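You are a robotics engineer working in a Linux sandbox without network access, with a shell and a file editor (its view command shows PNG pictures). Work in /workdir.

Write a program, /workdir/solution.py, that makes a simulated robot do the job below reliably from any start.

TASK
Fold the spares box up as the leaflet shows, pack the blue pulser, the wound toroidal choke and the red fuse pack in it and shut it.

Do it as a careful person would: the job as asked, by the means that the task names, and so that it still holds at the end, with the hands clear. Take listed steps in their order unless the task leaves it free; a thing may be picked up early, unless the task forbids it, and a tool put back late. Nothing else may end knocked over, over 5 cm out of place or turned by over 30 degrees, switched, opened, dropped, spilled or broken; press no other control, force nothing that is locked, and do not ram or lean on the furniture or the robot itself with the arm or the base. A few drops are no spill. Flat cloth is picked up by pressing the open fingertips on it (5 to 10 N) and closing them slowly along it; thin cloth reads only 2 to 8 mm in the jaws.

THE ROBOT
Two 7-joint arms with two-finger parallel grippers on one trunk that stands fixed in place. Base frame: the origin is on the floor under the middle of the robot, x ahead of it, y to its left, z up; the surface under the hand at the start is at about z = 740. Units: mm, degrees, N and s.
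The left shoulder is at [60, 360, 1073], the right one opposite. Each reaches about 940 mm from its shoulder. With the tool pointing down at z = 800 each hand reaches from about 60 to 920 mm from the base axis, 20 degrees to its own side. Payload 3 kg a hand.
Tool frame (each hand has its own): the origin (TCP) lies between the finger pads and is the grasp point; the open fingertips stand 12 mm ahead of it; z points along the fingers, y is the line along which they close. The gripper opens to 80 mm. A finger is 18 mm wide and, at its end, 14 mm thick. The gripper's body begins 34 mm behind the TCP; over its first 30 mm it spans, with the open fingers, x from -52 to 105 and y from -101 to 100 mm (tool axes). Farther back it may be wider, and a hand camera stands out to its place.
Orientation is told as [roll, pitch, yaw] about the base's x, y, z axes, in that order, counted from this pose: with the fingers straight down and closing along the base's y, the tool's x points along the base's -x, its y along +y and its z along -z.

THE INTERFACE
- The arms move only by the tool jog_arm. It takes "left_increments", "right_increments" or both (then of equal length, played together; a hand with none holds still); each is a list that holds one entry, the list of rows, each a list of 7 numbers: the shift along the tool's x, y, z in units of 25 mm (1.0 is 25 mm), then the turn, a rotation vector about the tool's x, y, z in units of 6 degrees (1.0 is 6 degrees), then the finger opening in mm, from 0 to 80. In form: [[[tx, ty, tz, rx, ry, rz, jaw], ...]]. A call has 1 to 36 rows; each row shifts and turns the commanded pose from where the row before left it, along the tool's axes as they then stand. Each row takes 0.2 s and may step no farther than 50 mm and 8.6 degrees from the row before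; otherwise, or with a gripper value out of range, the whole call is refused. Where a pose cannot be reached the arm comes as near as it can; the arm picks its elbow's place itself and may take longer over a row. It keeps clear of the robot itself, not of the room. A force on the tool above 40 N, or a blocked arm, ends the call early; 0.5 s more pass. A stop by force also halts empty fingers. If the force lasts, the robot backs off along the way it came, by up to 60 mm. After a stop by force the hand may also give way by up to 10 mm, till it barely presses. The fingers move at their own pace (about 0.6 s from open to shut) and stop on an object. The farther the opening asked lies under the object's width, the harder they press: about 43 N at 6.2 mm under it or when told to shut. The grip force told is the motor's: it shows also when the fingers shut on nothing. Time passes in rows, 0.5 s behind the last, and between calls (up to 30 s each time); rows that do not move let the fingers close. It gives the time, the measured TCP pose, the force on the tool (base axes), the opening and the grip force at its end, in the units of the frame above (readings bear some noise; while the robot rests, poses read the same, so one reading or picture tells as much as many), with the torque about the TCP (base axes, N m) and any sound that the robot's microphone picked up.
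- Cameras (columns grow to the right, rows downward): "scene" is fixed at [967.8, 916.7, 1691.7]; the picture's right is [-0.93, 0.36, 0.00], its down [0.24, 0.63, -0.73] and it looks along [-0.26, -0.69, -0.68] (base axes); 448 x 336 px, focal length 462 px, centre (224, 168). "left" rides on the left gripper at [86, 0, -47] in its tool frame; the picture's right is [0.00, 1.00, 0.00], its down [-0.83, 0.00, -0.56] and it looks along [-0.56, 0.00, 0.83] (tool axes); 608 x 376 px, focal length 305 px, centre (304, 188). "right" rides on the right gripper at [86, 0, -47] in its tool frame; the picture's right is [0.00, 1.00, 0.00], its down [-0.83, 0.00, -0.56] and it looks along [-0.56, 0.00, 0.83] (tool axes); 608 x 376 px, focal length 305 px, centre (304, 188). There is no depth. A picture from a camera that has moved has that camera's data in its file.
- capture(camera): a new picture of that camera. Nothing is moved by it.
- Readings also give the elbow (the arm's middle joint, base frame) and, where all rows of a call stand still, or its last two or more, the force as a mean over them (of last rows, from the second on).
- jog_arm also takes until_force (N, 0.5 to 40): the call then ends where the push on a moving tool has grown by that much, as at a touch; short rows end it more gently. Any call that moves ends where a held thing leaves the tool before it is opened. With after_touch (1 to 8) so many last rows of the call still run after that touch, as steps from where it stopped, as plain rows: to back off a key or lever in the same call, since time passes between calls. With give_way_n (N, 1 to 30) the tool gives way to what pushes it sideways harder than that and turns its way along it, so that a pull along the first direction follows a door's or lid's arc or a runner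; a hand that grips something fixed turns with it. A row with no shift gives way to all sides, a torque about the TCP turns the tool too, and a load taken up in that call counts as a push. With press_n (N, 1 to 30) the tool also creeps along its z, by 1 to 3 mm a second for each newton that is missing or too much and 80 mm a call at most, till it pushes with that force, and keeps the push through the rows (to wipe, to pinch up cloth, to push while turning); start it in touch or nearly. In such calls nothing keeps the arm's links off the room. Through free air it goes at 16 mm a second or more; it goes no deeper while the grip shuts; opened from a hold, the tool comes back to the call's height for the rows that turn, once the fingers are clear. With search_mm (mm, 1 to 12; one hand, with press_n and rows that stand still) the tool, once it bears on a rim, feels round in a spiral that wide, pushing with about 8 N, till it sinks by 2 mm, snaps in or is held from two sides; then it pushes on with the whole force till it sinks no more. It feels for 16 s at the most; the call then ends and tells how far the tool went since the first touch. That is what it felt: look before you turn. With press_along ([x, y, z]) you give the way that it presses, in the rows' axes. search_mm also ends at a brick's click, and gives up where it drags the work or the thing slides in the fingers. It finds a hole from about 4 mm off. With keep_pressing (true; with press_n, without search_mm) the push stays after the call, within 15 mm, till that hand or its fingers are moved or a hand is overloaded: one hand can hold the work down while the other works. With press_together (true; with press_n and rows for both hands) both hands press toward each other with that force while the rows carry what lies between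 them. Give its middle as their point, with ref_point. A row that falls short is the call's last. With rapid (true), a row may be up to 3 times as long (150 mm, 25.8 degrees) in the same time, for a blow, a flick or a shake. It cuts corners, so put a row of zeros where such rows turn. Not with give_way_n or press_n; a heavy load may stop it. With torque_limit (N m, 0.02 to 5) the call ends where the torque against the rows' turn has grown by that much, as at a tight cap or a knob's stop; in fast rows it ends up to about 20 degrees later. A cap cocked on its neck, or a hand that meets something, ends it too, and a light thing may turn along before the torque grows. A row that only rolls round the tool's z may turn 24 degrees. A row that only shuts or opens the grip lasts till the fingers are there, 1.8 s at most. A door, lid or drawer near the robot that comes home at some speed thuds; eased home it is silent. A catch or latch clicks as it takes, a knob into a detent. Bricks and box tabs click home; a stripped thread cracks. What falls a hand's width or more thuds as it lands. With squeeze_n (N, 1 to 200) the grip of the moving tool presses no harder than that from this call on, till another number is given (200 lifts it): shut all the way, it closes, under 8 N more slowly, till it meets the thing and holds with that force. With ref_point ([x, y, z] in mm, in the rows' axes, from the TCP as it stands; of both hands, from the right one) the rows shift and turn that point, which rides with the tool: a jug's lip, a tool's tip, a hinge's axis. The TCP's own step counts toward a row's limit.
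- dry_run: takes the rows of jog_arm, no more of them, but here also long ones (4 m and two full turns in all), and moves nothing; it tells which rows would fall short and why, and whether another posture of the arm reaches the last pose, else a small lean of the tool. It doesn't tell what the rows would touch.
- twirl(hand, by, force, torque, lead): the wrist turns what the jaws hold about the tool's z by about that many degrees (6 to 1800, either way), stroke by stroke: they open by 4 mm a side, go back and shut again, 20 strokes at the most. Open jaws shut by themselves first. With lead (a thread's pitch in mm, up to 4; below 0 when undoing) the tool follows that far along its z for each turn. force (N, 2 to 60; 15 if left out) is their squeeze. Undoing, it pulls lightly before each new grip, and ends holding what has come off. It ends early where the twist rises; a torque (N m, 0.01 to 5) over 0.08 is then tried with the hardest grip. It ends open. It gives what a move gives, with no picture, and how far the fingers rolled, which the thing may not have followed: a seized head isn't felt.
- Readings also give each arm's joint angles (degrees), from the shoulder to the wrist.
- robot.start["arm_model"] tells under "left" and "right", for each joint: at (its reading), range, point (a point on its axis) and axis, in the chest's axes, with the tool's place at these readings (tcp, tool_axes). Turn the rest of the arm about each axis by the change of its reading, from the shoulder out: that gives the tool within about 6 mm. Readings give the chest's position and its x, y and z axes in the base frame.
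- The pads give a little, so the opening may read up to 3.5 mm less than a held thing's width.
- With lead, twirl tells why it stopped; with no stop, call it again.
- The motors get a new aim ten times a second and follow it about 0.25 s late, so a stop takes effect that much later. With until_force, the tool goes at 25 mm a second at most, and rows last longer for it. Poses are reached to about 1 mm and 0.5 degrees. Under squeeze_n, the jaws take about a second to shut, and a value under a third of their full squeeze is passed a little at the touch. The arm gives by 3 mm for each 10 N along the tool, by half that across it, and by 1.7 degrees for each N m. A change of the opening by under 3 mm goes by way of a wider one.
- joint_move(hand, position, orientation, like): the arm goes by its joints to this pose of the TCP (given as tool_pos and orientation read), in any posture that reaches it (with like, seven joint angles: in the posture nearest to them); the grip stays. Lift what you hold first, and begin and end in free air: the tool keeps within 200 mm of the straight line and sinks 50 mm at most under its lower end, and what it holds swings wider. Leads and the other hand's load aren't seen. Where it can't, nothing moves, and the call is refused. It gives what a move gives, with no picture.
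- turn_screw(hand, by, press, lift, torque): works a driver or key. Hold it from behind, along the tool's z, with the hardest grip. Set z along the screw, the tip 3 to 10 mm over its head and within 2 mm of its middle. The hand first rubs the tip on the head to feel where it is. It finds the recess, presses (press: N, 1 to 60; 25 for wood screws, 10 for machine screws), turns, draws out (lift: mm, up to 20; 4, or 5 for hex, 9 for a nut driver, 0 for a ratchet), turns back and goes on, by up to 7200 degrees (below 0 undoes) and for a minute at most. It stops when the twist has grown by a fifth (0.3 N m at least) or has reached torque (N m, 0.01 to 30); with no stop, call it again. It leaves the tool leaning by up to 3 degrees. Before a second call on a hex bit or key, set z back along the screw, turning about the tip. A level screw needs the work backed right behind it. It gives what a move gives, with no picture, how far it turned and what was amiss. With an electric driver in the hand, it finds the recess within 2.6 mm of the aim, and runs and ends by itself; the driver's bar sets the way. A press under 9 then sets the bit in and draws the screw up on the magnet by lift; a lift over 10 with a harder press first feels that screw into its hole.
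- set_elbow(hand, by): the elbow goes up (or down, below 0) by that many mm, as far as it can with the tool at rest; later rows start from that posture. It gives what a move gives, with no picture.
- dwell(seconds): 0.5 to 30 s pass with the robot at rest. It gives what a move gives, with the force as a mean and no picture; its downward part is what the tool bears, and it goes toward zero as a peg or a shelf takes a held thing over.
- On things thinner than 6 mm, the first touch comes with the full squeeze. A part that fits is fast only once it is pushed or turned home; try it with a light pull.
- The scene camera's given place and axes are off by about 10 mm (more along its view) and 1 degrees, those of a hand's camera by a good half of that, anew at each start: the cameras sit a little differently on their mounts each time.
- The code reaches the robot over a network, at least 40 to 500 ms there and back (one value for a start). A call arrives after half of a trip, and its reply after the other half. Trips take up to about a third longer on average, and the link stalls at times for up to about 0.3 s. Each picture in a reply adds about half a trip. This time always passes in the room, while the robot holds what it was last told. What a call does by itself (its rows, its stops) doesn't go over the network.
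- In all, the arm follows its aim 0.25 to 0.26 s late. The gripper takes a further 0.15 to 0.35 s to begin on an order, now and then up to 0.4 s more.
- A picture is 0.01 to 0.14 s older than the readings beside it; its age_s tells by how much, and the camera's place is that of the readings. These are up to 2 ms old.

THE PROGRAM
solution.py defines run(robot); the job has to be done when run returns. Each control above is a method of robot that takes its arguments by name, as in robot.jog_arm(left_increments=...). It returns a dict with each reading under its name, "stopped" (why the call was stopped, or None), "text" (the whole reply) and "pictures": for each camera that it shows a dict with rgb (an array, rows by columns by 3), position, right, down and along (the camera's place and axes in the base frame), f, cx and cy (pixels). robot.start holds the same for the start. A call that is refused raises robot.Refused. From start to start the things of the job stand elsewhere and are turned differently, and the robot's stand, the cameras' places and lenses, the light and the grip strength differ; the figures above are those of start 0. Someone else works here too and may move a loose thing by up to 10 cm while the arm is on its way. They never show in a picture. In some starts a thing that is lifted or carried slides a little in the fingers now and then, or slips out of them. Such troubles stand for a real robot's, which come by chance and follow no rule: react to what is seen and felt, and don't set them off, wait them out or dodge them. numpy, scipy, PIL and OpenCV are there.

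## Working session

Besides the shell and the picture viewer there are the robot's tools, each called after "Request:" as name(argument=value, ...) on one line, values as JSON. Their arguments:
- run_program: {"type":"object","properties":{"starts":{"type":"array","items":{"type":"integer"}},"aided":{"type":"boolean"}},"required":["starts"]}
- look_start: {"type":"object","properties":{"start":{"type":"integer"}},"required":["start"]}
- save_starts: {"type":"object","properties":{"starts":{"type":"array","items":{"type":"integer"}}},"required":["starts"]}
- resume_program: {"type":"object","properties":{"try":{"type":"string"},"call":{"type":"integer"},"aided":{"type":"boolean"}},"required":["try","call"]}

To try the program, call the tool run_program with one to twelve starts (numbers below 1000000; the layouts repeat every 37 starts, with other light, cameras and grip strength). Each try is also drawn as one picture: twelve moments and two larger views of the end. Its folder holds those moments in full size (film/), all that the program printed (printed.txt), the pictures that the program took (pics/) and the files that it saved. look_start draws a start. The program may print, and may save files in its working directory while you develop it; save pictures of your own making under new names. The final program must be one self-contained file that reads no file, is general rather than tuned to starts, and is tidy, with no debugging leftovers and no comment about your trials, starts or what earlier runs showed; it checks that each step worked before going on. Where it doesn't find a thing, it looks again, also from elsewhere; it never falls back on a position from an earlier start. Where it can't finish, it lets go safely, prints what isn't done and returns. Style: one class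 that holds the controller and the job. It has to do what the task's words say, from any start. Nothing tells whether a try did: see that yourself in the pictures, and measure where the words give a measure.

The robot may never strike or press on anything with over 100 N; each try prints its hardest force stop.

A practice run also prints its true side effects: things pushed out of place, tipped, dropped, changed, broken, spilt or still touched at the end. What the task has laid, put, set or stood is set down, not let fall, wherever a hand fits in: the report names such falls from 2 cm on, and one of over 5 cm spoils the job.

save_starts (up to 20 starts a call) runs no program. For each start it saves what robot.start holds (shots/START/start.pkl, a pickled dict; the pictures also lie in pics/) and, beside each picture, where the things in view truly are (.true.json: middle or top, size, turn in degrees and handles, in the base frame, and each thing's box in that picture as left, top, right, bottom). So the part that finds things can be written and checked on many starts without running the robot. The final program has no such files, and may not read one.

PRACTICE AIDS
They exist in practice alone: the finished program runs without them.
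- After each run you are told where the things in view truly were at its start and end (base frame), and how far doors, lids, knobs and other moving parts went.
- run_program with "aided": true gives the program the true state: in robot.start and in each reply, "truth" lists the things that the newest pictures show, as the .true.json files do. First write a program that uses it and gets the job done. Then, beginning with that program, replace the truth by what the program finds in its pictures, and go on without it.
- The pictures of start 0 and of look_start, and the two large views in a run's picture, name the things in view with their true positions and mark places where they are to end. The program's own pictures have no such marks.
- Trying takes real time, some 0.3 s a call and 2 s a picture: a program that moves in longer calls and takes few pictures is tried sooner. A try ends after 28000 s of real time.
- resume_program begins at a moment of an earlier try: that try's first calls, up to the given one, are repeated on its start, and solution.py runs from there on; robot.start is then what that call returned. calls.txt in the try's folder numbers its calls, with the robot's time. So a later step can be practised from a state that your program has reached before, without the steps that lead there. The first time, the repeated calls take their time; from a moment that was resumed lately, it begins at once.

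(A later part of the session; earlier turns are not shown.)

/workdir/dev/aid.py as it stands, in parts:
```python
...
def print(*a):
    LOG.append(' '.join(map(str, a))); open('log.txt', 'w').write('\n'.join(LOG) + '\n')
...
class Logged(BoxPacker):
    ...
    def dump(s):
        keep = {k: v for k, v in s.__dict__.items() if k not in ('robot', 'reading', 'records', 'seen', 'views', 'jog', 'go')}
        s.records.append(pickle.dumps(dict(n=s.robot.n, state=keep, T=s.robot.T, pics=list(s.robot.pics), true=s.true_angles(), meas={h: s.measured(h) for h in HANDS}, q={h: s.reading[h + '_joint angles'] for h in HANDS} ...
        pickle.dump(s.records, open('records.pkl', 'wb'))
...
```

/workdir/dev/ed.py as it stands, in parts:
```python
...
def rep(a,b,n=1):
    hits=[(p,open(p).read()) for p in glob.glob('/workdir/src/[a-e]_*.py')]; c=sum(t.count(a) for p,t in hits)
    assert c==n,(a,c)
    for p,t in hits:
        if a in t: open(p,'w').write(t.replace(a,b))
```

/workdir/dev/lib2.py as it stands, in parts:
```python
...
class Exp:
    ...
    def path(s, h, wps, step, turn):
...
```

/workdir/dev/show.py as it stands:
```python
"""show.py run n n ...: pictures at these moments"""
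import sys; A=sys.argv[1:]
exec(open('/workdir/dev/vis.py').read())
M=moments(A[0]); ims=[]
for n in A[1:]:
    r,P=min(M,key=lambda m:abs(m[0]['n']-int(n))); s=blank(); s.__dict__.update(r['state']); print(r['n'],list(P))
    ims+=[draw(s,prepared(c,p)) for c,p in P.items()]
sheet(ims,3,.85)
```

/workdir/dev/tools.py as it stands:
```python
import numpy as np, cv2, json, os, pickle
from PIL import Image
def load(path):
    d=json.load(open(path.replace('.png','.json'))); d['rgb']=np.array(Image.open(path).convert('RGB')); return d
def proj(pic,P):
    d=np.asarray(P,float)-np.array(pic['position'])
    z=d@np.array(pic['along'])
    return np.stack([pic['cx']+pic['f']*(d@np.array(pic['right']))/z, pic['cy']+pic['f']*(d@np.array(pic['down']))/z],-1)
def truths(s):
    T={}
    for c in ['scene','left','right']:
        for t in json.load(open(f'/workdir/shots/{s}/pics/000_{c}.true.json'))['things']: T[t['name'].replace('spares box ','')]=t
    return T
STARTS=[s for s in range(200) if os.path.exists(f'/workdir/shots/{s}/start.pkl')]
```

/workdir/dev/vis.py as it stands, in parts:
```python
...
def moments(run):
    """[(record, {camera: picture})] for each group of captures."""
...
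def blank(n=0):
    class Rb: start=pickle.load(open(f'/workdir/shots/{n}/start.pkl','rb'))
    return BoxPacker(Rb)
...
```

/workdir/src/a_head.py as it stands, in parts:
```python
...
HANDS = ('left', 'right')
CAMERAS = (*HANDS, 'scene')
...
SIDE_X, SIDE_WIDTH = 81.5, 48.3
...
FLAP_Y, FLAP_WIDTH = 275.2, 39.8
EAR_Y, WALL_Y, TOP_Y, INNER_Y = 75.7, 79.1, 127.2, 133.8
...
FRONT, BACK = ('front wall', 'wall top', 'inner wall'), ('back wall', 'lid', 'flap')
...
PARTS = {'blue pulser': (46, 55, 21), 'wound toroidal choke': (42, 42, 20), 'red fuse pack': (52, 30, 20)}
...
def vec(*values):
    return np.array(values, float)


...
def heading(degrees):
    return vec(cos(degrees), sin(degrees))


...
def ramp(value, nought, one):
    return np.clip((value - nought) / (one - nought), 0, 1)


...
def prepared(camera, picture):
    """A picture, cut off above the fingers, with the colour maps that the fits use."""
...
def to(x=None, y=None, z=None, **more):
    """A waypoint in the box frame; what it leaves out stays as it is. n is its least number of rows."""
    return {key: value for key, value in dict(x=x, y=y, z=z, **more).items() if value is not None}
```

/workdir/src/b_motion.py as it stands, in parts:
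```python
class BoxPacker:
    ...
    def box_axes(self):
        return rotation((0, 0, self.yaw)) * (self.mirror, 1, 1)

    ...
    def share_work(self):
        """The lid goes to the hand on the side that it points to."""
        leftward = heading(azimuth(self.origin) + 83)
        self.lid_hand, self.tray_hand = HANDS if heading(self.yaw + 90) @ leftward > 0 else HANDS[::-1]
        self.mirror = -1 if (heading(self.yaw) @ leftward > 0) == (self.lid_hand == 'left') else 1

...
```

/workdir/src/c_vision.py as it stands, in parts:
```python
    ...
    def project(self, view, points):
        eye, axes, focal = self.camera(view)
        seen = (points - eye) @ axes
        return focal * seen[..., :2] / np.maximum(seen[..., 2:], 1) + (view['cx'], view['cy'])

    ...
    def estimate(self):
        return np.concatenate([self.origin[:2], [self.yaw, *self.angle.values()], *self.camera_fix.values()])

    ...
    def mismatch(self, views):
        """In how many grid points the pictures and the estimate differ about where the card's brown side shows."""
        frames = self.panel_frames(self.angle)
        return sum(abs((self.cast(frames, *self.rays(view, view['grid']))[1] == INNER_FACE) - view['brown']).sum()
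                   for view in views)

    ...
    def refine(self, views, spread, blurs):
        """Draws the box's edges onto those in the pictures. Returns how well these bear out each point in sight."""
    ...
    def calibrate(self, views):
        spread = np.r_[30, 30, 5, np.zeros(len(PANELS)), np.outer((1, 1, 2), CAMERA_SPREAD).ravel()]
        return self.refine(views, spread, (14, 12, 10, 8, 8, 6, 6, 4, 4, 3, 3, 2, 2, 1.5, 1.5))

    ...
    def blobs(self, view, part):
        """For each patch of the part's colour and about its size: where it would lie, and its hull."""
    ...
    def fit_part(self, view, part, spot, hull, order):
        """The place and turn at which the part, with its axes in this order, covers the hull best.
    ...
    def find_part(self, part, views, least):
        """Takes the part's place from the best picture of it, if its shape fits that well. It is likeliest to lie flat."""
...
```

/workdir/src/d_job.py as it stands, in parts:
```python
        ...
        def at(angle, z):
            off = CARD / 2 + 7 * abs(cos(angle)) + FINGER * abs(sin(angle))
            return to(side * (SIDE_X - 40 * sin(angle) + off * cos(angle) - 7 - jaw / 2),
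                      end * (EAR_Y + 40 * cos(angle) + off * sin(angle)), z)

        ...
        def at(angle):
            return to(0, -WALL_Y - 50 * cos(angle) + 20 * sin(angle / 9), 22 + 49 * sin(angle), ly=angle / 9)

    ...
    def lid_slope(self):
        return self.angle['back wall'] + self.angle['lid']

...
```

View /workdir/pics/a.png

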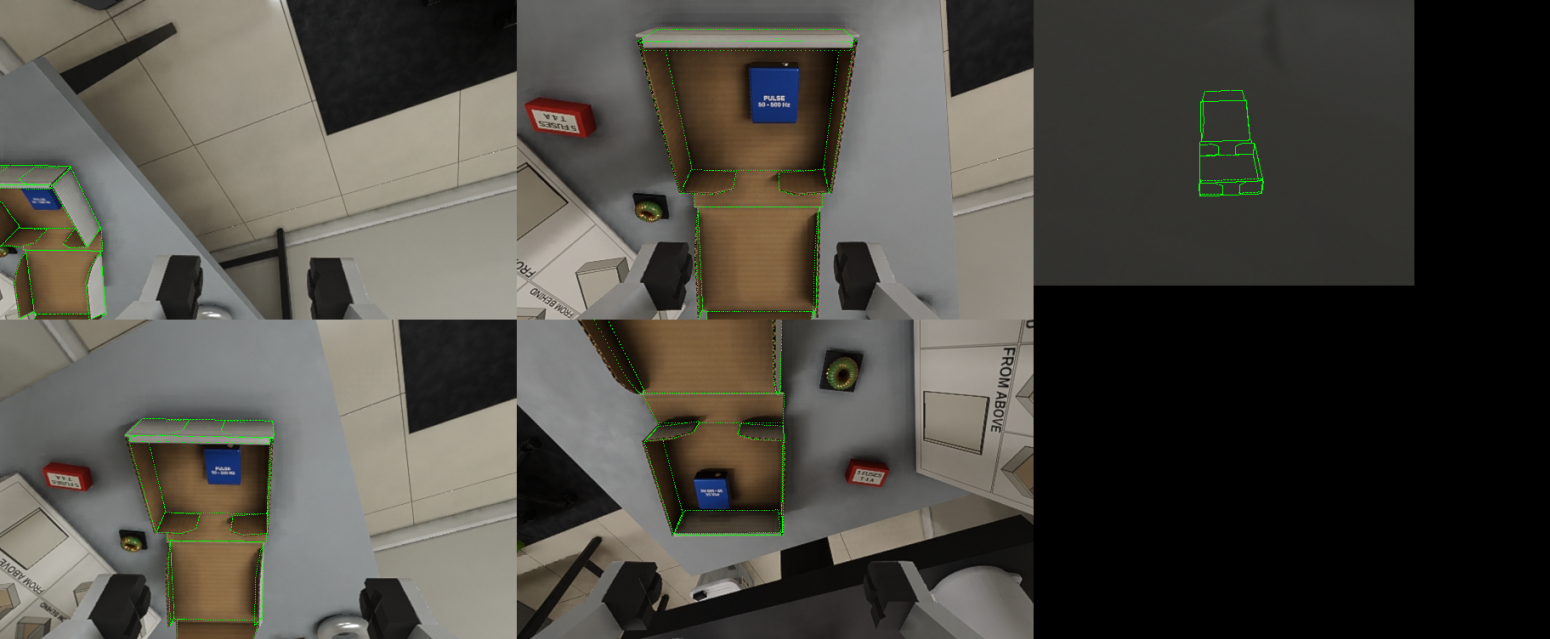

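```bash
cd /workdir && grep -n 'part ' runs/091_start24/log.txt | cut -c1-110 | head -30; python3 dev/show.py 091_start24 0 4 8
```

```text
3:#6 part pulser True [-1.1 -1.4 -1.7]  least0.45
4:#6 part // choke True [-454.   696.1   38. ]  least0.45
5:#6 part pack True [-0.  -2.2 -0.3]  least0.45
29:#30 part pulser True [-2.2 -0.6 -1.5]  least0.86
49:#52 part pack True [ 1.3 -0.1  0.4]  least0.86
56:#59 part pulser True [-2.5  0.1  0.6]  least0.86
57:#59 part pack True [0.6 0.1 0.3]  least0.86
65:#67 part pulser True [-0.2  0.3 -1.4]  least0.86
66:#67 part pack True [0.  0.1 0.5]  least0.86
114:#119 part pulser True [-1.   0.5 -2.5]  least0.86
115:#119 part pack True [-0.1 -0.1 -2.4]  least0.86
139:#144 part pulser True [-1.9 -0.4  0.2]  least0.86
152:#157 part pulser True [ 0.3  0.2 -0.2]  least0.6
169:#174 part // pulser False [106.9 527.1 -21.2]  least0.6
171:#178 part // pulser False [106.9 527.1 -21.2]  least0.45
200:#209 part // pulser False [106.9 527.1 -21.2]  least0.45
207:#218 part // pulser False [106.9 527.1 -21.2]  least0.45
1 ['left', 'right', 'scene']
4 ['left', 'right']
6 ['left', 'right']
```

View /workdir/pics/a.png

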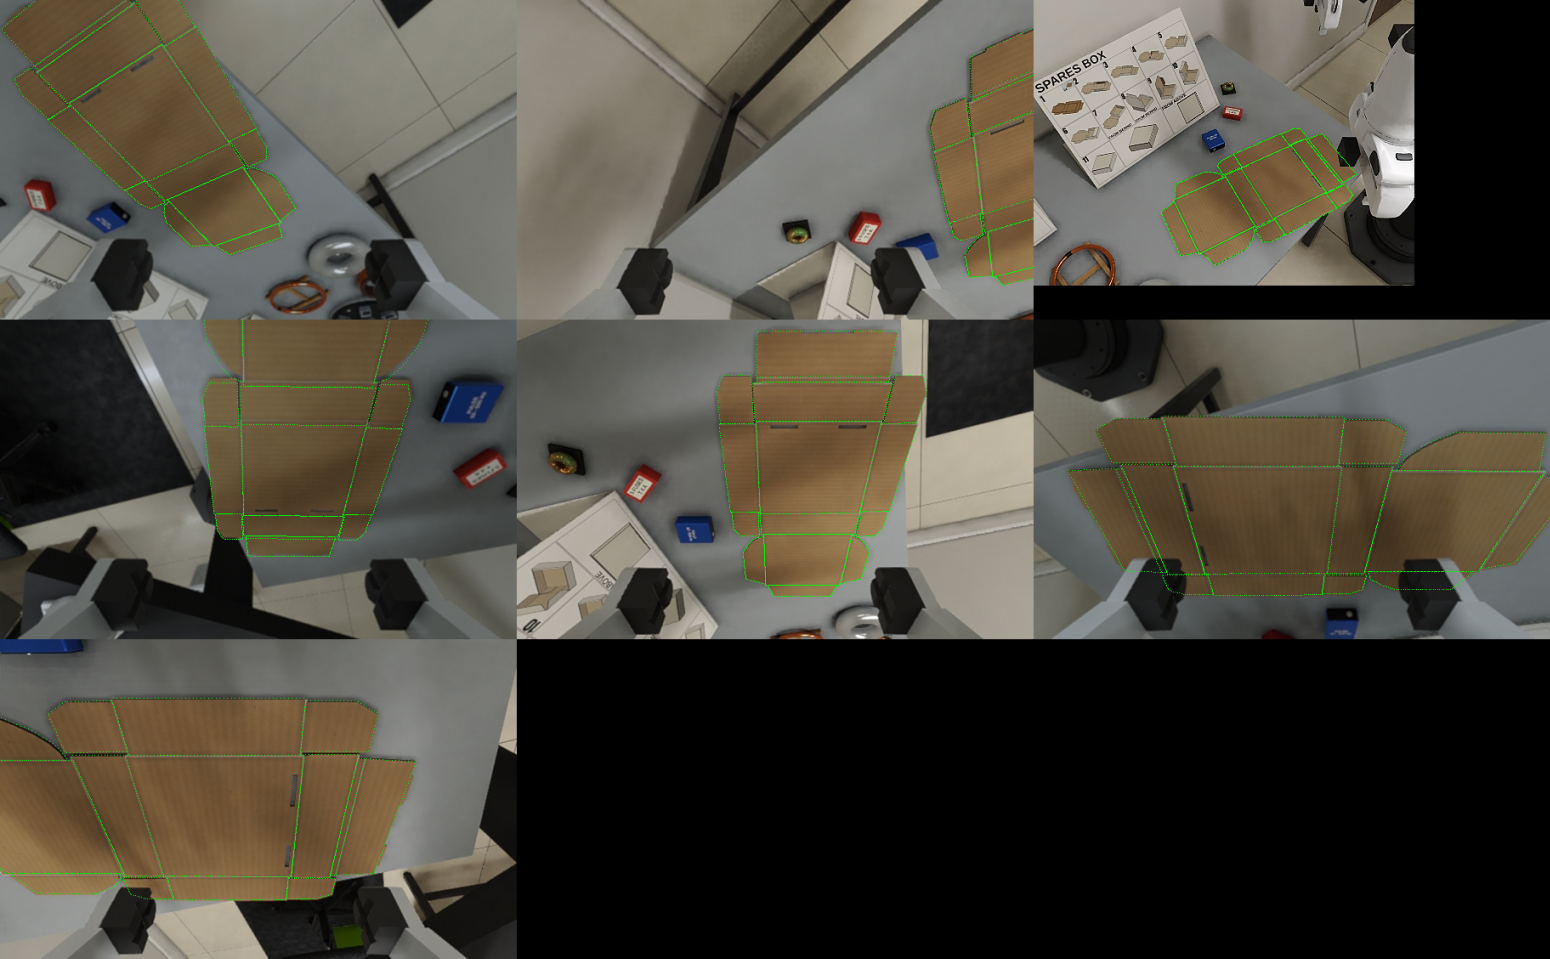

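```bash
cd /workdir && cat dev/vis.py; cat > /tmp/c.py <<'P'
exec(open('/workdir/dev/vis.py').read())
M=moments('091_start24')
r=[m for m in M if m[0]['n']>=6][0][0]
s=blank(); s.__dict__.update(r['state']); s.first_origin=s.origin
for rr,P in M[:3]:
  for c,p in P.items():
    v=prepared(c,p)
    for spot,hull in s.blobs(v,'wound toroidal choke'):
        m=cv2.fillConvexPoly(np.zeros(v['light'].shape,np.uint8),hull,1)>0
        print(rr['n'],c,spot.round(),round(s.fit_part(v,'wound toroidal choke',spot,hull,FLAT)[0],2),'green share',v['colours']['wound toroidal choke'][m].mean().round(2), 'rgb',p['rgb'][:m.shape[0]][m].mean(0).round())
P
OMP_NUM_THREADS=1 python3 /tmp/c.py; cat dev/pb.py dev/PB dev/pv.py dev/pbs.py
```

```text
"""Offline vision bench."""
import sys,glob,time; sys.path.insert(0,'/workdir/dev')
from tools import *
exec(''.join(open(f).read() for f in sorted(glob.glob('/workdir/src/[a-d]_*.py'))))
np.set_printoptions(precision=1,suppress=True,linewidth=200)
SHORT = {'floor':'_','left side': 'LS', 'right side': 'RS', 'left front ear': 'LF', 'right front ear': 'RF', 'left back ear': 'LB', 'right back ear': 'RB', 'front wall': 'FW', 'wall top': 'WT', 'inner wall': 'IW', 'back wall': 'BW', 'lid': 'LID', 'left wing': 'LW', 'right wing': 'RW', 'flap': 'FL'}
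def moments(run):
    """[(record, {camera: picture})] for each group of captures."""
    d=glob.glob(f'/workdir/runs/{run}')[0]; R=[pickle.loads(r) for r in pickle.load(open(d+'/records.pkl','rb'))]
    fs=sorted(glob.glob(d+'/pics/*.png')); st={f.split('_')[-1][:-4]:load(f) for f in fs if '/000_' in f}; fs=[f for f in fs if '/000_' not in f]
    G=[]; last=-9
    for (n,c),f in zip(R[-1]['pics'],fs):
        if n!=last+1: G.append([n,{}])
        G[-1][0]=n; G[-1][1][c]=load(f); last=n
    return [(R[0],st)]+[(next(r for r in R if r['n']>=n),p) for n,p in G]
def blank(n=0):
    class Rb: start=pickle.load(open(f'/workdir/shots/{n}/start.pkl','rb'))
    return BoxPacker(Rb)
def set_true(s,r):
    b=r['T']['spares box']; s.origin=vec(*b['centre'][:2],740); s.yaw=b['yaw']; s.mirror=r['state']['mirror']; s.angle=dict.fromkeys(PANELS,0.); s.angle.update(r['true'])
def draw(s,v,extra=()):
    im=v['rgb'].copy(); F=s.panel_frames(s.angle); eye=s.camera(v)[0]
    P=np.concatenate([along_outline(o,3)[0] for o in s.outlines(s.angle).values()]); P=P[s.cast(F,eye,P-eye)[0]>.99]
    for o in extra: P=np.r_[P,along_outline(o,4)[0]]
    for x,y in s.project(v,P).round().astype(int):
        if 0<=x<im.shape[1] and 0<=y<im.shape[0]: im[y,x]=(0,255,0)
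    return im
def sheet(ims,cols=3,sc=1):
    W=np.zeros((376*((len(ims)+cols-1)//cols),608*cols,3),'u1')
    for i,m in enumerate(ims): W[376*(i//cols):376*(i//cols)+m.shape[0],608*(i%cols):608*(i%cols)+m.shape[1]]=m
    Image.fromarray(cv2.resize(W,None,fx=sc,fy=sc,interpolation=cv2.INTER_AREA)).save('/workdir/pics/a.png')
1 right [ 748. -164.  740.] 0.45 green share 0.93 rgb [63. 75. 38.]
1 scene [ 754. -161.  740.] 0.39 green share 0.91 rgb [55. 61. 32.]
4 left [310. 517. 740.] 0.45 green share 0.94 rgb [18. 27.  7.]
4 right [ 748. -167.  740.] 0.39 green share 0.75 rgb [49. 50. 24.]
"""pb.py out runs...: every part fit in every picture against truth"""
import sys,json; A=sys.argv[1:]
exec(open('/workdir/dev/vis.py').read())
out=[]
for run in A[1:]:
  for d in sorted(glob.glob('/workdir/runs/'+run+'*')):
    name=d.split('/')[-1]; M=moments(name); cal=M[-1][0]['state']
    for r,P in M[1:]:
        s=blank(); s.__dict__.update(r['state']); s.camera_fix=cal['camera_fix']; s.first_origin=cal['first_origin']
        if s.leaflet is None: continue
        if s.free_z<150 and r['n']%3: continue
        for c,p in P.items():
            v=prepared(c,p)
            for part in PARTS:
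                t=r['T'].get(part); log=[]
                old=s.fit_part
                def spy(*a): f=old(*a); log.append(f); return f
                s.fit_part=spy; t0=time.time(); ok=s.find_part(part,[v],.3); del s.fit_part
                if ok and t:
                    cen,yaw,size=s.parts[part]; q=[f[0] for f in log if f[1] is cen][0]-.1*(c=='scene')
                    out.append((name,r['n'],c,len(P),part,q,np.linalg.norm((cen-t['centre'])[:2]),abs(wrap(4*(yaw-t['yaw']))/4) if 'choke' in part else abs(wrap(2*(yaw-t['yaw']))/2),tuple(size)!=PARTS[part],time.time()-t0))
pickle.dump(out,open(A[0],'wb'))
cd /workdir; export OMP_NUM_THREADS=1; (python3 dev/pb.py /tmp/o1 089_start1 089_start20 089_start22 081_start1 & python3 dev/pb.py /tmp/o2 089_start29 089_start3 081_start25 081_start32; wait) 2>&1 | tail -5; python3 dev/pbs.py /tmp/o1 /tmp/o2
"""pv.py 'condition on o' : crops with hull and fit; o=(run,n,cam,npics,part,q,err,yawerr,tipped)"""
import sys; A=sys.argv[1:]
exec(open('/workdir/dev/vis.py').read())
O=[o for f in ('/tmp/o1','/tmp/o2') for o in pickle.load(open(f,'rb')) if eval(A[0])]; O=O[::max(1,len(O)//15)][:15]; ims=[]
for run,n,c,_,part,*_ in O:
    M=moments(run); r,P=min(M,key=lambda m:abs(m[0]['n']-int(n))+1000*(c not in m[1])); cal=M[-1][0]['state']
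    s=blank(); s.__dict__.update(r['state']); s.camera_fix=cal['camera_fix']; t=r['T'][part]; v=prepared(c,P[c]); s.find_part(part,[v],.3); f=s.parts[part]
    ctr=s.project(v,f[0]+(0,0,10)); K=2.2*np.linalg.norm(f[0]-v['position'])/v['f']; M_=np.array([[K,0,140-K*ctr[0]],[0,K,130-K*ctr[1]]]); im=cv2.warpAffine(v['rgb'],M_,(280,260))
    tr=lambda q:(np.reshape(q,(-1,2))*K+M_[:,2]).astype(np.int32)
    for spot,hull in s.blobs(v,part): cv2.polylines(im,[tr(hull)],True,(255,255,0))
    for cen,yaw,col in ((f[0],f[1],(255,0,0)),(vec(*t['centre'][:2],f[0][2]),t['yaw'],(0,255,0))):
        ax=rotation((0,0,yaw)); m=cen+(0,0,10)
        cv2.polylines(im,[tr(cv2.convexHull(s.project(v,coloured_points(part,(v['position']-m)@ax)@ax.T+m).astype(np.float32)))],True,col)
        if 'choke' in part: cv2.polylines(im,[tr(s.project(v,rectangle(cen,yaw,(42,42,0),cen[2]+2)))],True,col)
    o=O[len(ims)]; cv2.putText(im,f"{run[:3]}_{run[9:]}:{n}{c[0]} {o[5]:.2f} e{o[6]:.0f} y{o[7]:.0f}",(3,14),0,.5,(255,255,255)); ims.append(im)
while len(ims)%5: ims.append(ims[0]*0)
Image.fromarray(np.vstack([np.hstack(ims[i:i+5]) for i in range(0,len(ims),5)])).save('/workdir/pics/a.png')
import sys,pickle,numpy as np
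O=sum((pickle.load(open(f,'rb')) for f in sys.argv[1:]),[])
for part in ('pulser','choke','pack'):
  for lab,sel in (('locate',lambda o:o[3]==1),('hand',lambda o:o[3]>1 and o[2]!='scene'),('scene',lambda o:o[2]=='scene')):
    row=[]
    for lo,hi in ((.86,2),(.75,.86),(.6,.75),(.45,.6),(.3,.45)):
        E=np.array([o[6:9] for o in O if part in o[4] and sel(o) and lo<=o[5]<hi])
        row.append('-' if not len(E) else f"{len(E)}: {np.median(E[:,0]):.0f}/{np.percentile(E[:,0],90):.0f}/{E[:,0].max():.0f} y{np.percentile(E[:,1],90):.0f}/{E[:,1].max():.0f}"+(f" T{E[:,2].sum():.0f}" if E[:,2].any() else ''))
    print(part,lab,' | '.join(row))
print('time',np.mean([o[9] for o in O]))
```

```bash
cd /workdir && cat > /tmp/c.py <<'P'
exec(open('/workdir/dev/vis.py').read())
ims=[];D=[]
part='wound toroidal choke'
for run in sorted(glob.glob('runs/091_*')+glob.glob('runs/089_*')+glob.glob('runs/081_*')):
  M=moments(run.split('/')[-1]); cal=M[-1][0]['state']; got=[]
  for r,P in M:
    s=blank(); s.__dict__.update(r['state']); s.camera_fix=cal['camera_fix']; t=r['T'].get(part)
    if not t: continue
    for c,p in P.items():
        px=s.project(dict(p,camera=c,position=vec(*p['position']),axes=np.column_stack([p[k] for k in ('right','down','along')])),vec(*t['centre']))
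        if 25<px[0]<p['rgb'].shape[1]-25 and 25<px[1]<260: got.append((run,r,c,p))
  D+=[(g[0],g[1]['n'],dict(g[1]['state'],camera_fix=cal['camera_fix'],first_origin=cal['first_origin']),g[1]['T'][part],g[2],g[3]) for g in got]
pickle.dump(D,open('/tmp/chokes.pkl','wb')); print(len(D))
P
OMP_NUM_THREADS=1 python3 /tmp/c.py; cat > /tmp/d.py <<'P'
exec(open('/workdir/dev/vis.py').read())
D=pickle.load(open('/tmp/chokes.pkl','rb')); part='wound toroidal choke'; ims=[]
sel=[d for d in D if '091_start24' in d[0]][:4]+D[3::len(D)//20][:20]
for run,n,st,t,c,p in sel:
    s=blank(); s.__dict__.update(st); v=prepared(c,p); ctr=s.project(v,vec(*t['centre'])); K=1.7*np.linalg.norm(vec(*t['centre'])-v['position'])/v['f']; M_=np.array([[K,0,64-K*ctr[0]],[0,K,64-K*ctr[1]]])
    red, green, blue = np.moveaxis(np.log(cv2.GaussianBlur(v['rgb'].astype(np.float32), (0, 0), .9) + 6), 2, 0)
    warmth, tint = red - blue, green - (red + blue) / 2; g=(abs(warmth) < .3) & (abs(tint) < .1); tint=tint-np.median(tint[g])
    m=np.dstack([np.clip(v['warmth']*150,0,255),255*v['colours'][part],255*(tint>.16)]).astype('u1')
    ims.append(np.hstack([cv2.warpAffine(x,M_,(128,128)) for x in (v['rgb'],m)]))
Image.fromarray(np.vstack([np.hstack(ims[i:i+6]) for i in range(0,24,6)])).save('/workdir/pics/a.png')
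P
OMP_NUM_THREADS=1 python3 /tmp/d.py
```

```text
519Traceback (most recent call last):
  File "/tmp/d.py", line 8, in <module>
    m=np.dstack([np.clip(v['warmth']*150,0,255),255*v['colours'][part],255*(tint>.16)]).astype('u1')
      ~~~~~~~~~^^^^^^^^^^^^^^^^^^^^^^^^^^^^^^^^^^^^^^^^^^^^^^^^^^^^^^^^^^^^^^^^^^^^^^^^
    return _nx.concatenate(arrs, 2)
           ~~~~~~~~~~~~~~~^^^^^^^^^
ValueError: all the input array dimensions except for the concatenation axis must match exactly, but along dimension 0, the array at index 0 has size 284 and the array at index 2 has size 376
```

View /workdir/pics/a.png

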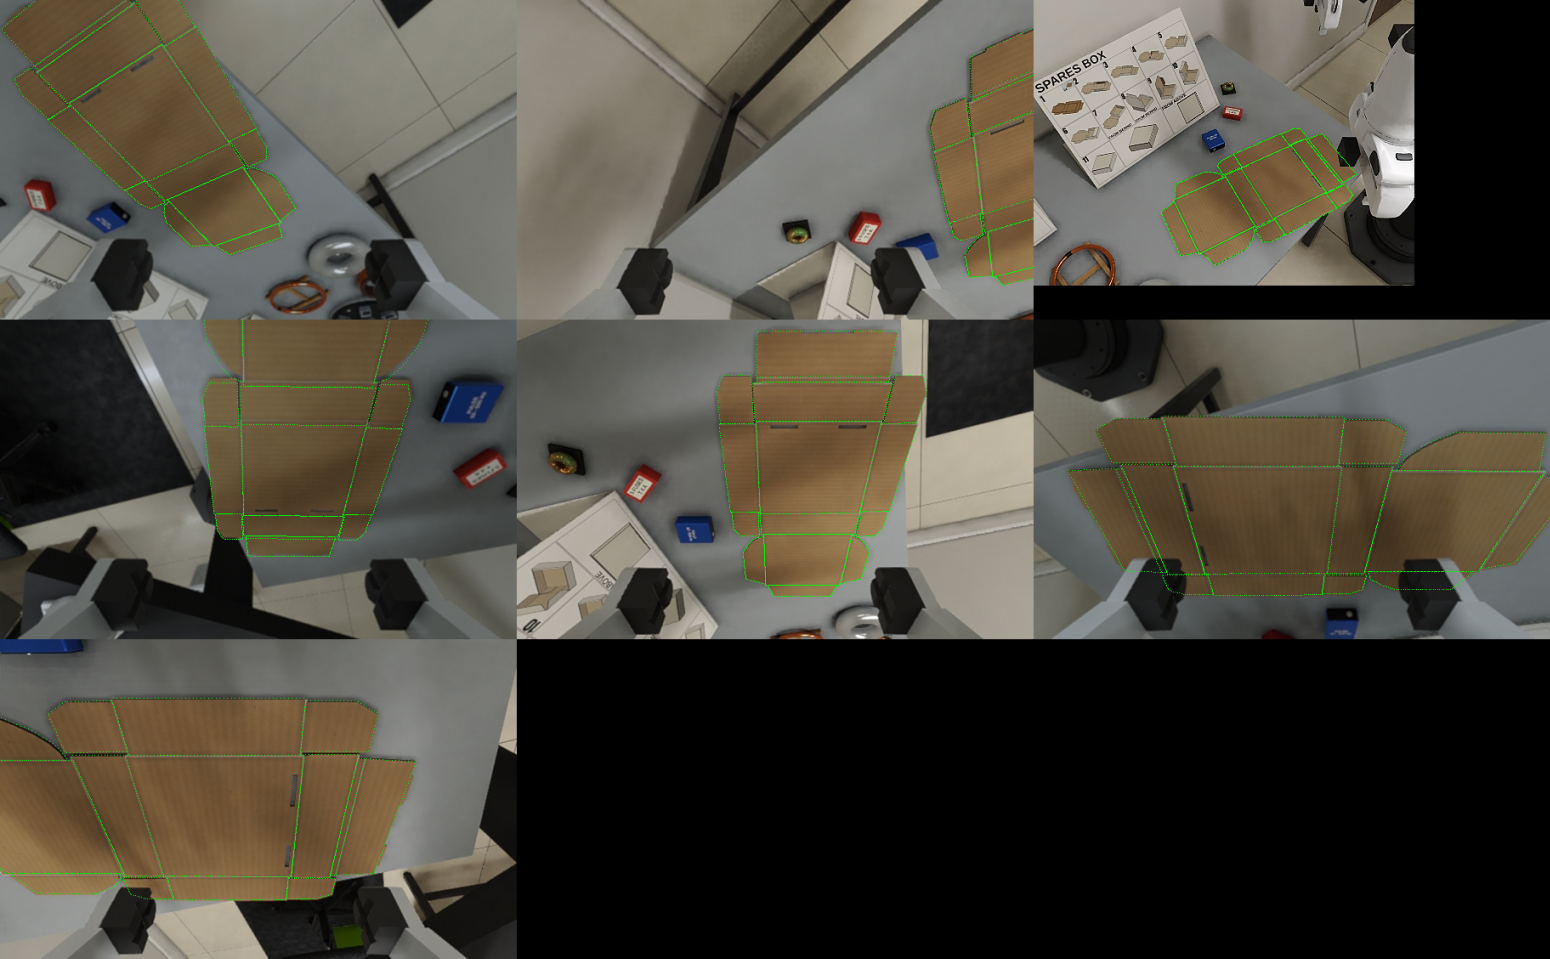

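```bash
cd /workdir && sed -i "s/cv2.GaussianBlur(v\['rgb'\]/cv2.GaussianBlur(v['rgb'][:len(v['light'])]/" /tmp/d.py && rm pics/a.png; OMP_NUM_THREADS=1 python3 /tmp/d.py
```

```text
(no output)
```

View /workdir/pics/a.png

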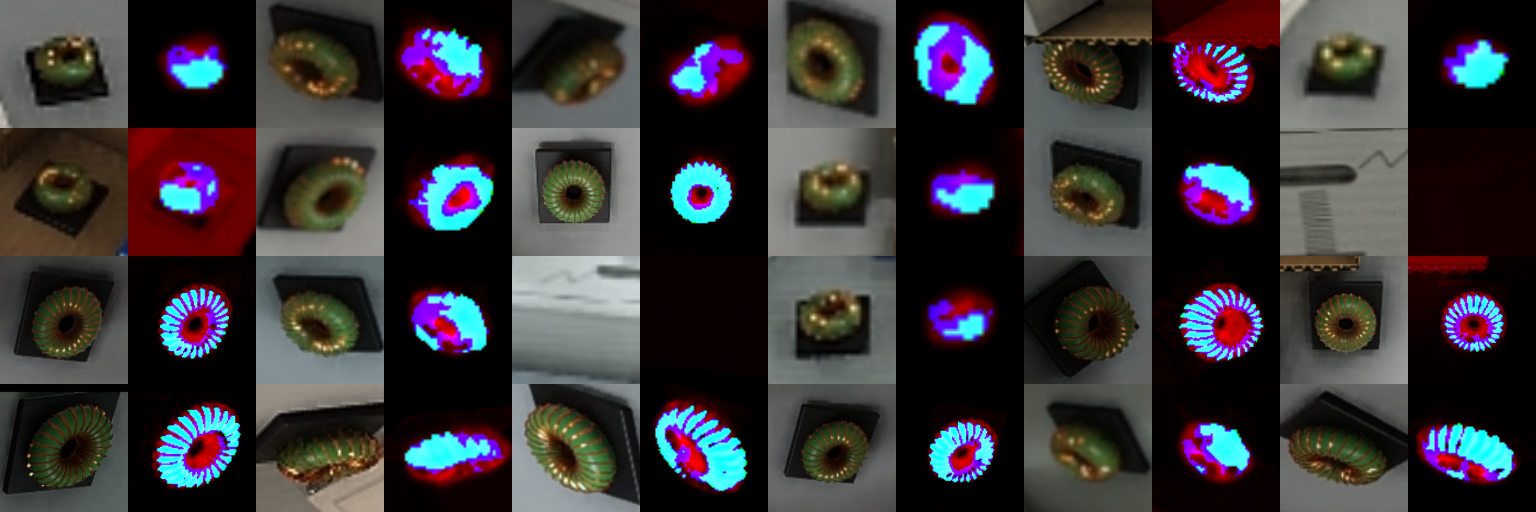

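```bash
cd /workdir && cat > /tmp/e.py <<'P'
exec(open('/workdir/dev/vis.py').read())
D=pickle.load(open('/tmp/chokes.pkl','rb'))[int(sys.argv[1])::4]; part='wound toroidal choke'
res={}
for run,n,st,t,c,p in D:
    s=blank(); s.__dict__.update(st); v=prepared(c,p); strict=v['colours'][part]
    red, green, blue = np.moveaxis(np.log(cv2.GaussianBlur(v['rgb'][:len(v['light'])].astype(np.float32), (0, 0), .9) + 6), 2, 0)
    warmth, tint = red - blue, green - (red + blue) / 2; g=(abs(warmth) < .3) & (abs(tint) < .1)
    if not g.any(): continue
    tint=tint-np.median(tint[g]); warmth=v['warmth']
    k=7 if c=='scene' else 21
    near=cv2.dilate(strict.astype('u1'),np.ones((k,k)))>0
    for name,m in dict(old=strict,b8=tint>.1+abs(warmth-.1)/8,b12=tint>.11+abs(warmth-.1)/14,h15=near&(tint>.15),h12=near&(tint>.12),h8=near&(tint>.08+abs(warmth)/14)).items():
        v['colours'][part]=m; true=(0,99); false=0
        for spot,hull in s.blobs(v,part):
            f=s.fit_part(v,part,spot,hull,FLAT); e=np.linalg.norm((f[1]-t['centre'])[:2])
            if e<35: true=max(true,(f[0],e))
            else: false=max(false,f[0])
        res.setdefault(name,[]).append((c=='scene',*true,false,np.linalg.norm(vec(*t['centre'])-v['position'])))
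pickle.dump(res,open('/tmp/r'+sys.argv[1],'wb'))
P
export OMP_NUM_THREADS=1; python3 /tmp/e.py 0 & python3 /tmp/e.py 1; wait; python3 - <<'P'
import pickle,numpy as np
a,b=(pickle.load(open('/tmp/r%d'%i,'rb')) for i in (0,1))
vis=np.array(a['h12']+b['h12'])[:,1]>.3
for k in a:
    E=np.array(a[k]+b[k]); o=[]
    for sel in (E[:,0]==1,(E[:,0]==0)&(E[:,4]>220),(E[:,0]==0)&(E[:,4]<=220)):
        X=E[sel&vis]; G=X[X[:,1]>.6]; o.append(f"n{len(X)} q10/50 {np.percentile(X[:,1],10):.2f}/{np.median(X[:,1]):.2f} e{np.median(G[:,2]):.1f}/{np.percentile(G[:,2],90):.1f}/{G[:,2].max():.0f}")
    print(k,' | '.join(o),'false',np.sort(E[:,3])[-4:].round(2))
P
```

```text
old n52 q10/50 0.17/0.39 e5.6/8.2/12 | n135 q10/50 0.36/0.72 e1.9/3.3/15 | n43 q10/50 0.90/0.94 e1.6/2.4/4 false [0.49 0.54 0.57 0.59]
b8 n52 q10/50 0.51/0.80 e4.0/8.3/13 | n135 q10/50 0.70/0.90 e1.9/4.4/13 | n43 q10/50 0.93/0.95 e1.6/2.3/4 false [0.49 0.56 0.56 0.58]
b12 n52 q10/50 0.59/0.83 e3.0/7.5/10 | n135 q10/50 0.76/0.91 e1.7/3.9/11 | n43 q10/50 0.93/0.95 e1.6/2.4/3 false [0.49 0.55 0.56 0.59]
h15 n52 q10/50 0.57/0.76 e4.1/6.9/9 | n135 q10/50 0.75/0.92 e1.8/3.4/7 | n43 q10/50 0.94/0.96 e1.5/2.2/3 false [0.49 0.54 0.6  0.6 ]
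h12 n52 q10/50 0.68/0.84 e4.1/6.8/8 | n135 q10/50 0.83/0.93 e1.8/3.3/10 | n43 q10/50 0.94/0.96 e1.5/2.4/3 false [0.49 0.55 0.56 0.59]
h8 n52 q10/50 0.66/0.85 e4.7/7.2/9 | n135 q10/50 0.81/0.92 e1.9/4.1/11 | n43 q10/50 0.93/0.95 e1.5/2.4/3 false [0.47 0.54 0.55 0.58]
```

```bash
cd /workdir && cat > /tmp/e.py <<'P'
exec(open('/workdir/dev/vis.py').read())
out=[]
fs=sorted(glob.glob('shots/*/pics/*.png'))+[f for d in sorted(glob.glob('runs/09*')+glob.glob('runs/08[19]*')) for f in sorted(glob.glob(d+'/pics/*.png'))[-16::2]]
for f in fs:
    c=f.split('_')[-1][:-4]; rgb=np.array(Image.open(f).convert('RGB'))[:284 if c!='scene' else None]
    red, green, blue = np.moveaxis(np.log(cv2.GaussianBlur(rgb.astype(np.float32), (0, 0), .9) + 6), 2, 0)
    warmth, tint = red - blue, green - (red + blue) / 2; g=(abs(warmth) < .3) & (abs(tint) < .1)
    if g.any(): warmth,tint=warmth-np.percentile(warmth[g],25),tint-np.median(tint[g])
    card=(warmth>.45)&(tint>-.03)&(tint<.12+abs(warmth-.1)/4)
    if card.sum()>3000:
        m=tint-abs(warmth-.1)/14
        out.append((np.percentile(m[card],90),np.median(m[card]),np.median(warmth[card]),g.mean(),f))
out.sort()
for o in out[-8:]+out[:2]: print(np.round(o[:4],2).tolist(),o[4])
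print(len(out),np.median([o[0] for o in out]))
P
OMP_NUM_THREADS=1 python3 /tmp/e.py
```

```text
[0.06, 0.04, 0.66, 0.73] shots/30/pics/000_right.png
[0.06, 0.05, 0.58, 0.87] shots/13/pics/000_scene.png
[0.06, 0.0, 0.82, 0.92] runs/089_start19/pics/223_right.png
[0.06, 0.05, 0.53, 0.73] shots/4/pics/000_right.png
[0.06, 0.04, 0.57, 0.78] shots/10/pics/000_right.png
[0.06, 0.0, 0.79, 0.87] runs/089_start19/pics/220_right.png
[0.14, 0.01, 0.68, 0.88] runs/091_start20/pics/230_right.png
[0.17, 0.01, 0.65, 0.96] runs/089_start20/pics/335_right.png
[0.0, -0.01, 0.65, 0.97] runs/091_start20/pics/249_left.png
[0.01, -0.0, 0.64, 0.97] runs/089_start20/pics/348_left.png
243 0.03492838
```

```bash
cd /workdir && cat dev/ed.py; cat > /tmp/e.py <<'P'
exec(open('/workdir/dev/vis.py').read())
import json
for n in [i for i in range(37) if i!=7]+[44]:
    T={t['name']:t for f in glob.glob(f'shots/{n}/pics/*.true.json') for t in (lambda j:j if isinstance(j,list) else j.get('things',j.get('truth')))(json.load(open(f)))}
    b=T['spares box']; s=blank(n); s.origin=vec(*b['centre'][:2],740); s.yaw=b['yaw']; s.share_work()
    f=lambda k:tuple(int(x) for x in (s.box_axes.T@(vec(*T[k]['centre'])-s.origin))[:2]) if k in T else None
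    print(n,round(s.yaw),s.origin[:2].astype(int),s.lid_hand[0],s.mirror,'L',f('leaflet'),*[f(k) for k in PARTS])
P
OMP_NUM_THREADS=1 python3 /tmp/e.py | tr -d ' ' | sed 's/)(/ /g'
```

```text
import glob
def rep(a,b,n=1):
    hits=[(p,open(p).read()) for p in glob.glob('/workdir/src/[a-e]_*.py')]; c=sum(t.count(a) for p,t in hits)
    assert c==n,(a,c)
    for p,t in hits:
        if a in t: open(p,'w').write(t.replace(a,b))
0-38[61892]l1LNone(175,157 213,-291 179,-108)
1-91[55331]l1L(411,43 210,222 272,-101 230,93)
2-43[456159]l1L(391,117 203,430 223,-87 201,0)
3-59[57282]l1L(334,183 157,268 179,129 198,-188)
4-90[505-14]l1L(379,9 181,50 181,147 213,-140)
5-66[5114]l1L(413,-57 240,258 199,128 203,-159)
6-58[54348]l1LNone(161,286 201,-44 208,137)
8-43[54830]l1L(383,43 180,353 228,65 206,-73)
9-36[58385]l1L(350,-48 205,288 183,-32 159,-226)
10-86[46526]l1L(410,23 194,325 314,341 195,103)
11-19[59361]l1LNone(223,218 106,-229 212,33)
12-55[55599]l1LNone(174,198 270,-131 201,-32)
13-77[48921]l1L(377,12 302,323 231,31 120,-197)
14-71[489-16]l1L(412,21 267,295 184,111 178,-75)
15-110[566-26]r-1L(-353,232 -132,326 -184,120 -236,-15)
16-69[505-58]l1L(342,-125 391,258 178,140 211,-20)
17-24[50360]l1LNone(298,386 233,87 204,-208)
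18-48[608199]l1LNone(202,8 195,-114 373,-134)
19-102[517-79]l1L(396,108 119,424 164,269 225,-145)
20-112[504-36]r-1L(-306,234 -17,348 -146,147 -197,9)
21-72[51312]l1L(389,-101 246,111 191,0 202,-92)
22-65[4175]l1L(379,-76 407,270 216,71 127,-195)
23-70[5250]l1L(432,-3 220,-1 175,266 229,-96)
24-62[611152]l1LNone(190,108 351,-21 252,14)
25-80[541-37]l1L(341,-70 202,195 178,108 192,-316)
26-80[50029]l1L(391,-89 326,225 202,25 197,-156)
2784[66541]l-1L(407,-99 159,-192 249,36 237,160)
28-75[5387]l1L(376,-55 192,273 39,-239 111,-255)
29-15[60580]l1L(292,-212 242,13 191,-67 -82,-241)
30-77[50639]l1LNone(13,361 180,126 263,0)
31-66[417-20]l1L(371,-23 257,335 199,120 180,-32)
32-16[5473]l1L(349,-102 171,-88 206,177 80,-248)
33-67[4042]l1L(425,84 312,335 220,132 224,31)
34-32[57849]l1L(369,-94 173,4 207,92 102,-239)
3568[564-86]l-1L(309,-116 54,-276 196,114 186,0)
36-45[588109]l1L(427,-14 264,142 228,-24 185,-141)
44-102[47316]r-1L(-329,270 -76,439 -193,171 -262,-41)
```

```bash
cd /workdir && cp -r src /tmp/src_091 && cat > /tmp/ed1.py <<'P'
import sys; sys.path.insert(0,'/workdir/dev')
from ed import rep
rep("tint > .12 + abs(warmth - .1) / 4","tint > .11 + abs(warmth - .1) / 14")
rep("self.find_part(part, views, .45)","self.find_part(part, views, .6)")
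rep("for camera in CAMERAS], .45)","for camera in CAMERAS], .5)")
rep('''"""Brings a part to where the box's side has lain."""
        side = np.sign(self.box_axes[:, 0] @ sum(centre - self.origin for centre, _, _ in self.parts.values()))''',
'''"""Brings a part beside the box; toward the leaflet, since the table may end on the other side."""
        side = np.sign(self.box_axes[:, 0] @ (self.leaflet.mean(0) - self.origin))''')
rep('''"""Draws the box's edges onto those in the pictures. Returns how well these bear out each point in sight."""''',
'''"""Draws the box's edges onto those in the pictures. Returns the misfit, and the share of edges that the hands see."""''')
rep('''        return weights[np.concatenate(shown)]
''','''        close = weights[np.concatenate([seen & (view['camera'] in HANDS) for view, seen in zip(views, shown)])]
        return np.sum(.8 - weights[np.concatenate(shown)]), close.sum() / (len(close) + 5)
''')
rep("(14, 12, 10, 8, 8, 6, 6, 4, 4, 3, 3, 2, 2, 1.5, 1.5))","(14, 12, 10, 8, 8, 6, 6, 4, 4, 3, 3, 2, 2, 1.5, 1.5))[1]")
rep("self.calibrate(views).mean() >","self.calibrate(views) >")
rep('''            support = self.refine(views, np.r_[5, 5, 2, 0, loose[1:], np.zeros(7 * len(CAMERAS))], (9, 7, 5, 5, 4, 3, 3, 2, 2, 1.5))
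            fits.append((self.mismatch(views) + np.sum(.8 - support), support.mean(), self.estimate()))''',
'''            spread = np.r_[5, 5, 2, 0, loose[1:], np.zeros(7 * len(CAMERAS))]
            misfit, share = self.refine(views, spread, (9, 7, 5, 5, 4, 3, 3, 2, 2, 1.5))
            fits.append((self.mismatch(views) + misfit, share, self.estimate()))''')
rep('''        top, top_lean = 96 - 10 * room, 30 - 14 * room
''','''        top, top_lean = 96 - 12 * room, 30 - 16 * room
        now = max(0, self.angle['back wall'] + .75 * self.angle['lid'] - 2)
''')
rep("(FLAP_Y - WALL_Y) * heading(angle) + 19","(FLAP_Y - WALL_Y + 2 * ramp(angle, 25, top)) * heading(angle) + 19")
rep('''dict(at(0, 0), y=FLAP_Y + 8, az=180, jaw=60),
                      holder: to(SIDE_X, -56, az''','''dict(at(now, 0), y=at(now, 0)['y'] + 8, az=180, jaw=60),
                      holder: to(SIDE_X, -51, az''')
rep("{hand: [to(z=21, n=5), at(0, 0, jaw=0, n=6)], holder: [to(z=33, n=5), to(jaw=0, n=6), to(z=26, n=3)]})",
"{hand: [to(z=at(now, 0)['z'], n=5), at(now, 0, jaw=0, n=6)],\n                   holder: [to(z=33, n=5), to(jaw=0, n=6), to(z=26, n=3)]})")
rep("np.linspace(6, top, 19)","np.linspace(now + 6, top, 19)")
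rep("lambda: self.angle['back wall'] > 20, self.raise_lid, dict(zip(BACK, (35, 5, 53))))","lambda: self.lid_slope() > 14, self.raise_lid, dict(zip(BACK, (24, 0, 66))))")
P
python3 /tmp/ed1.py && dev/mk 's.run()' Logged
```

```text
(no output)
```

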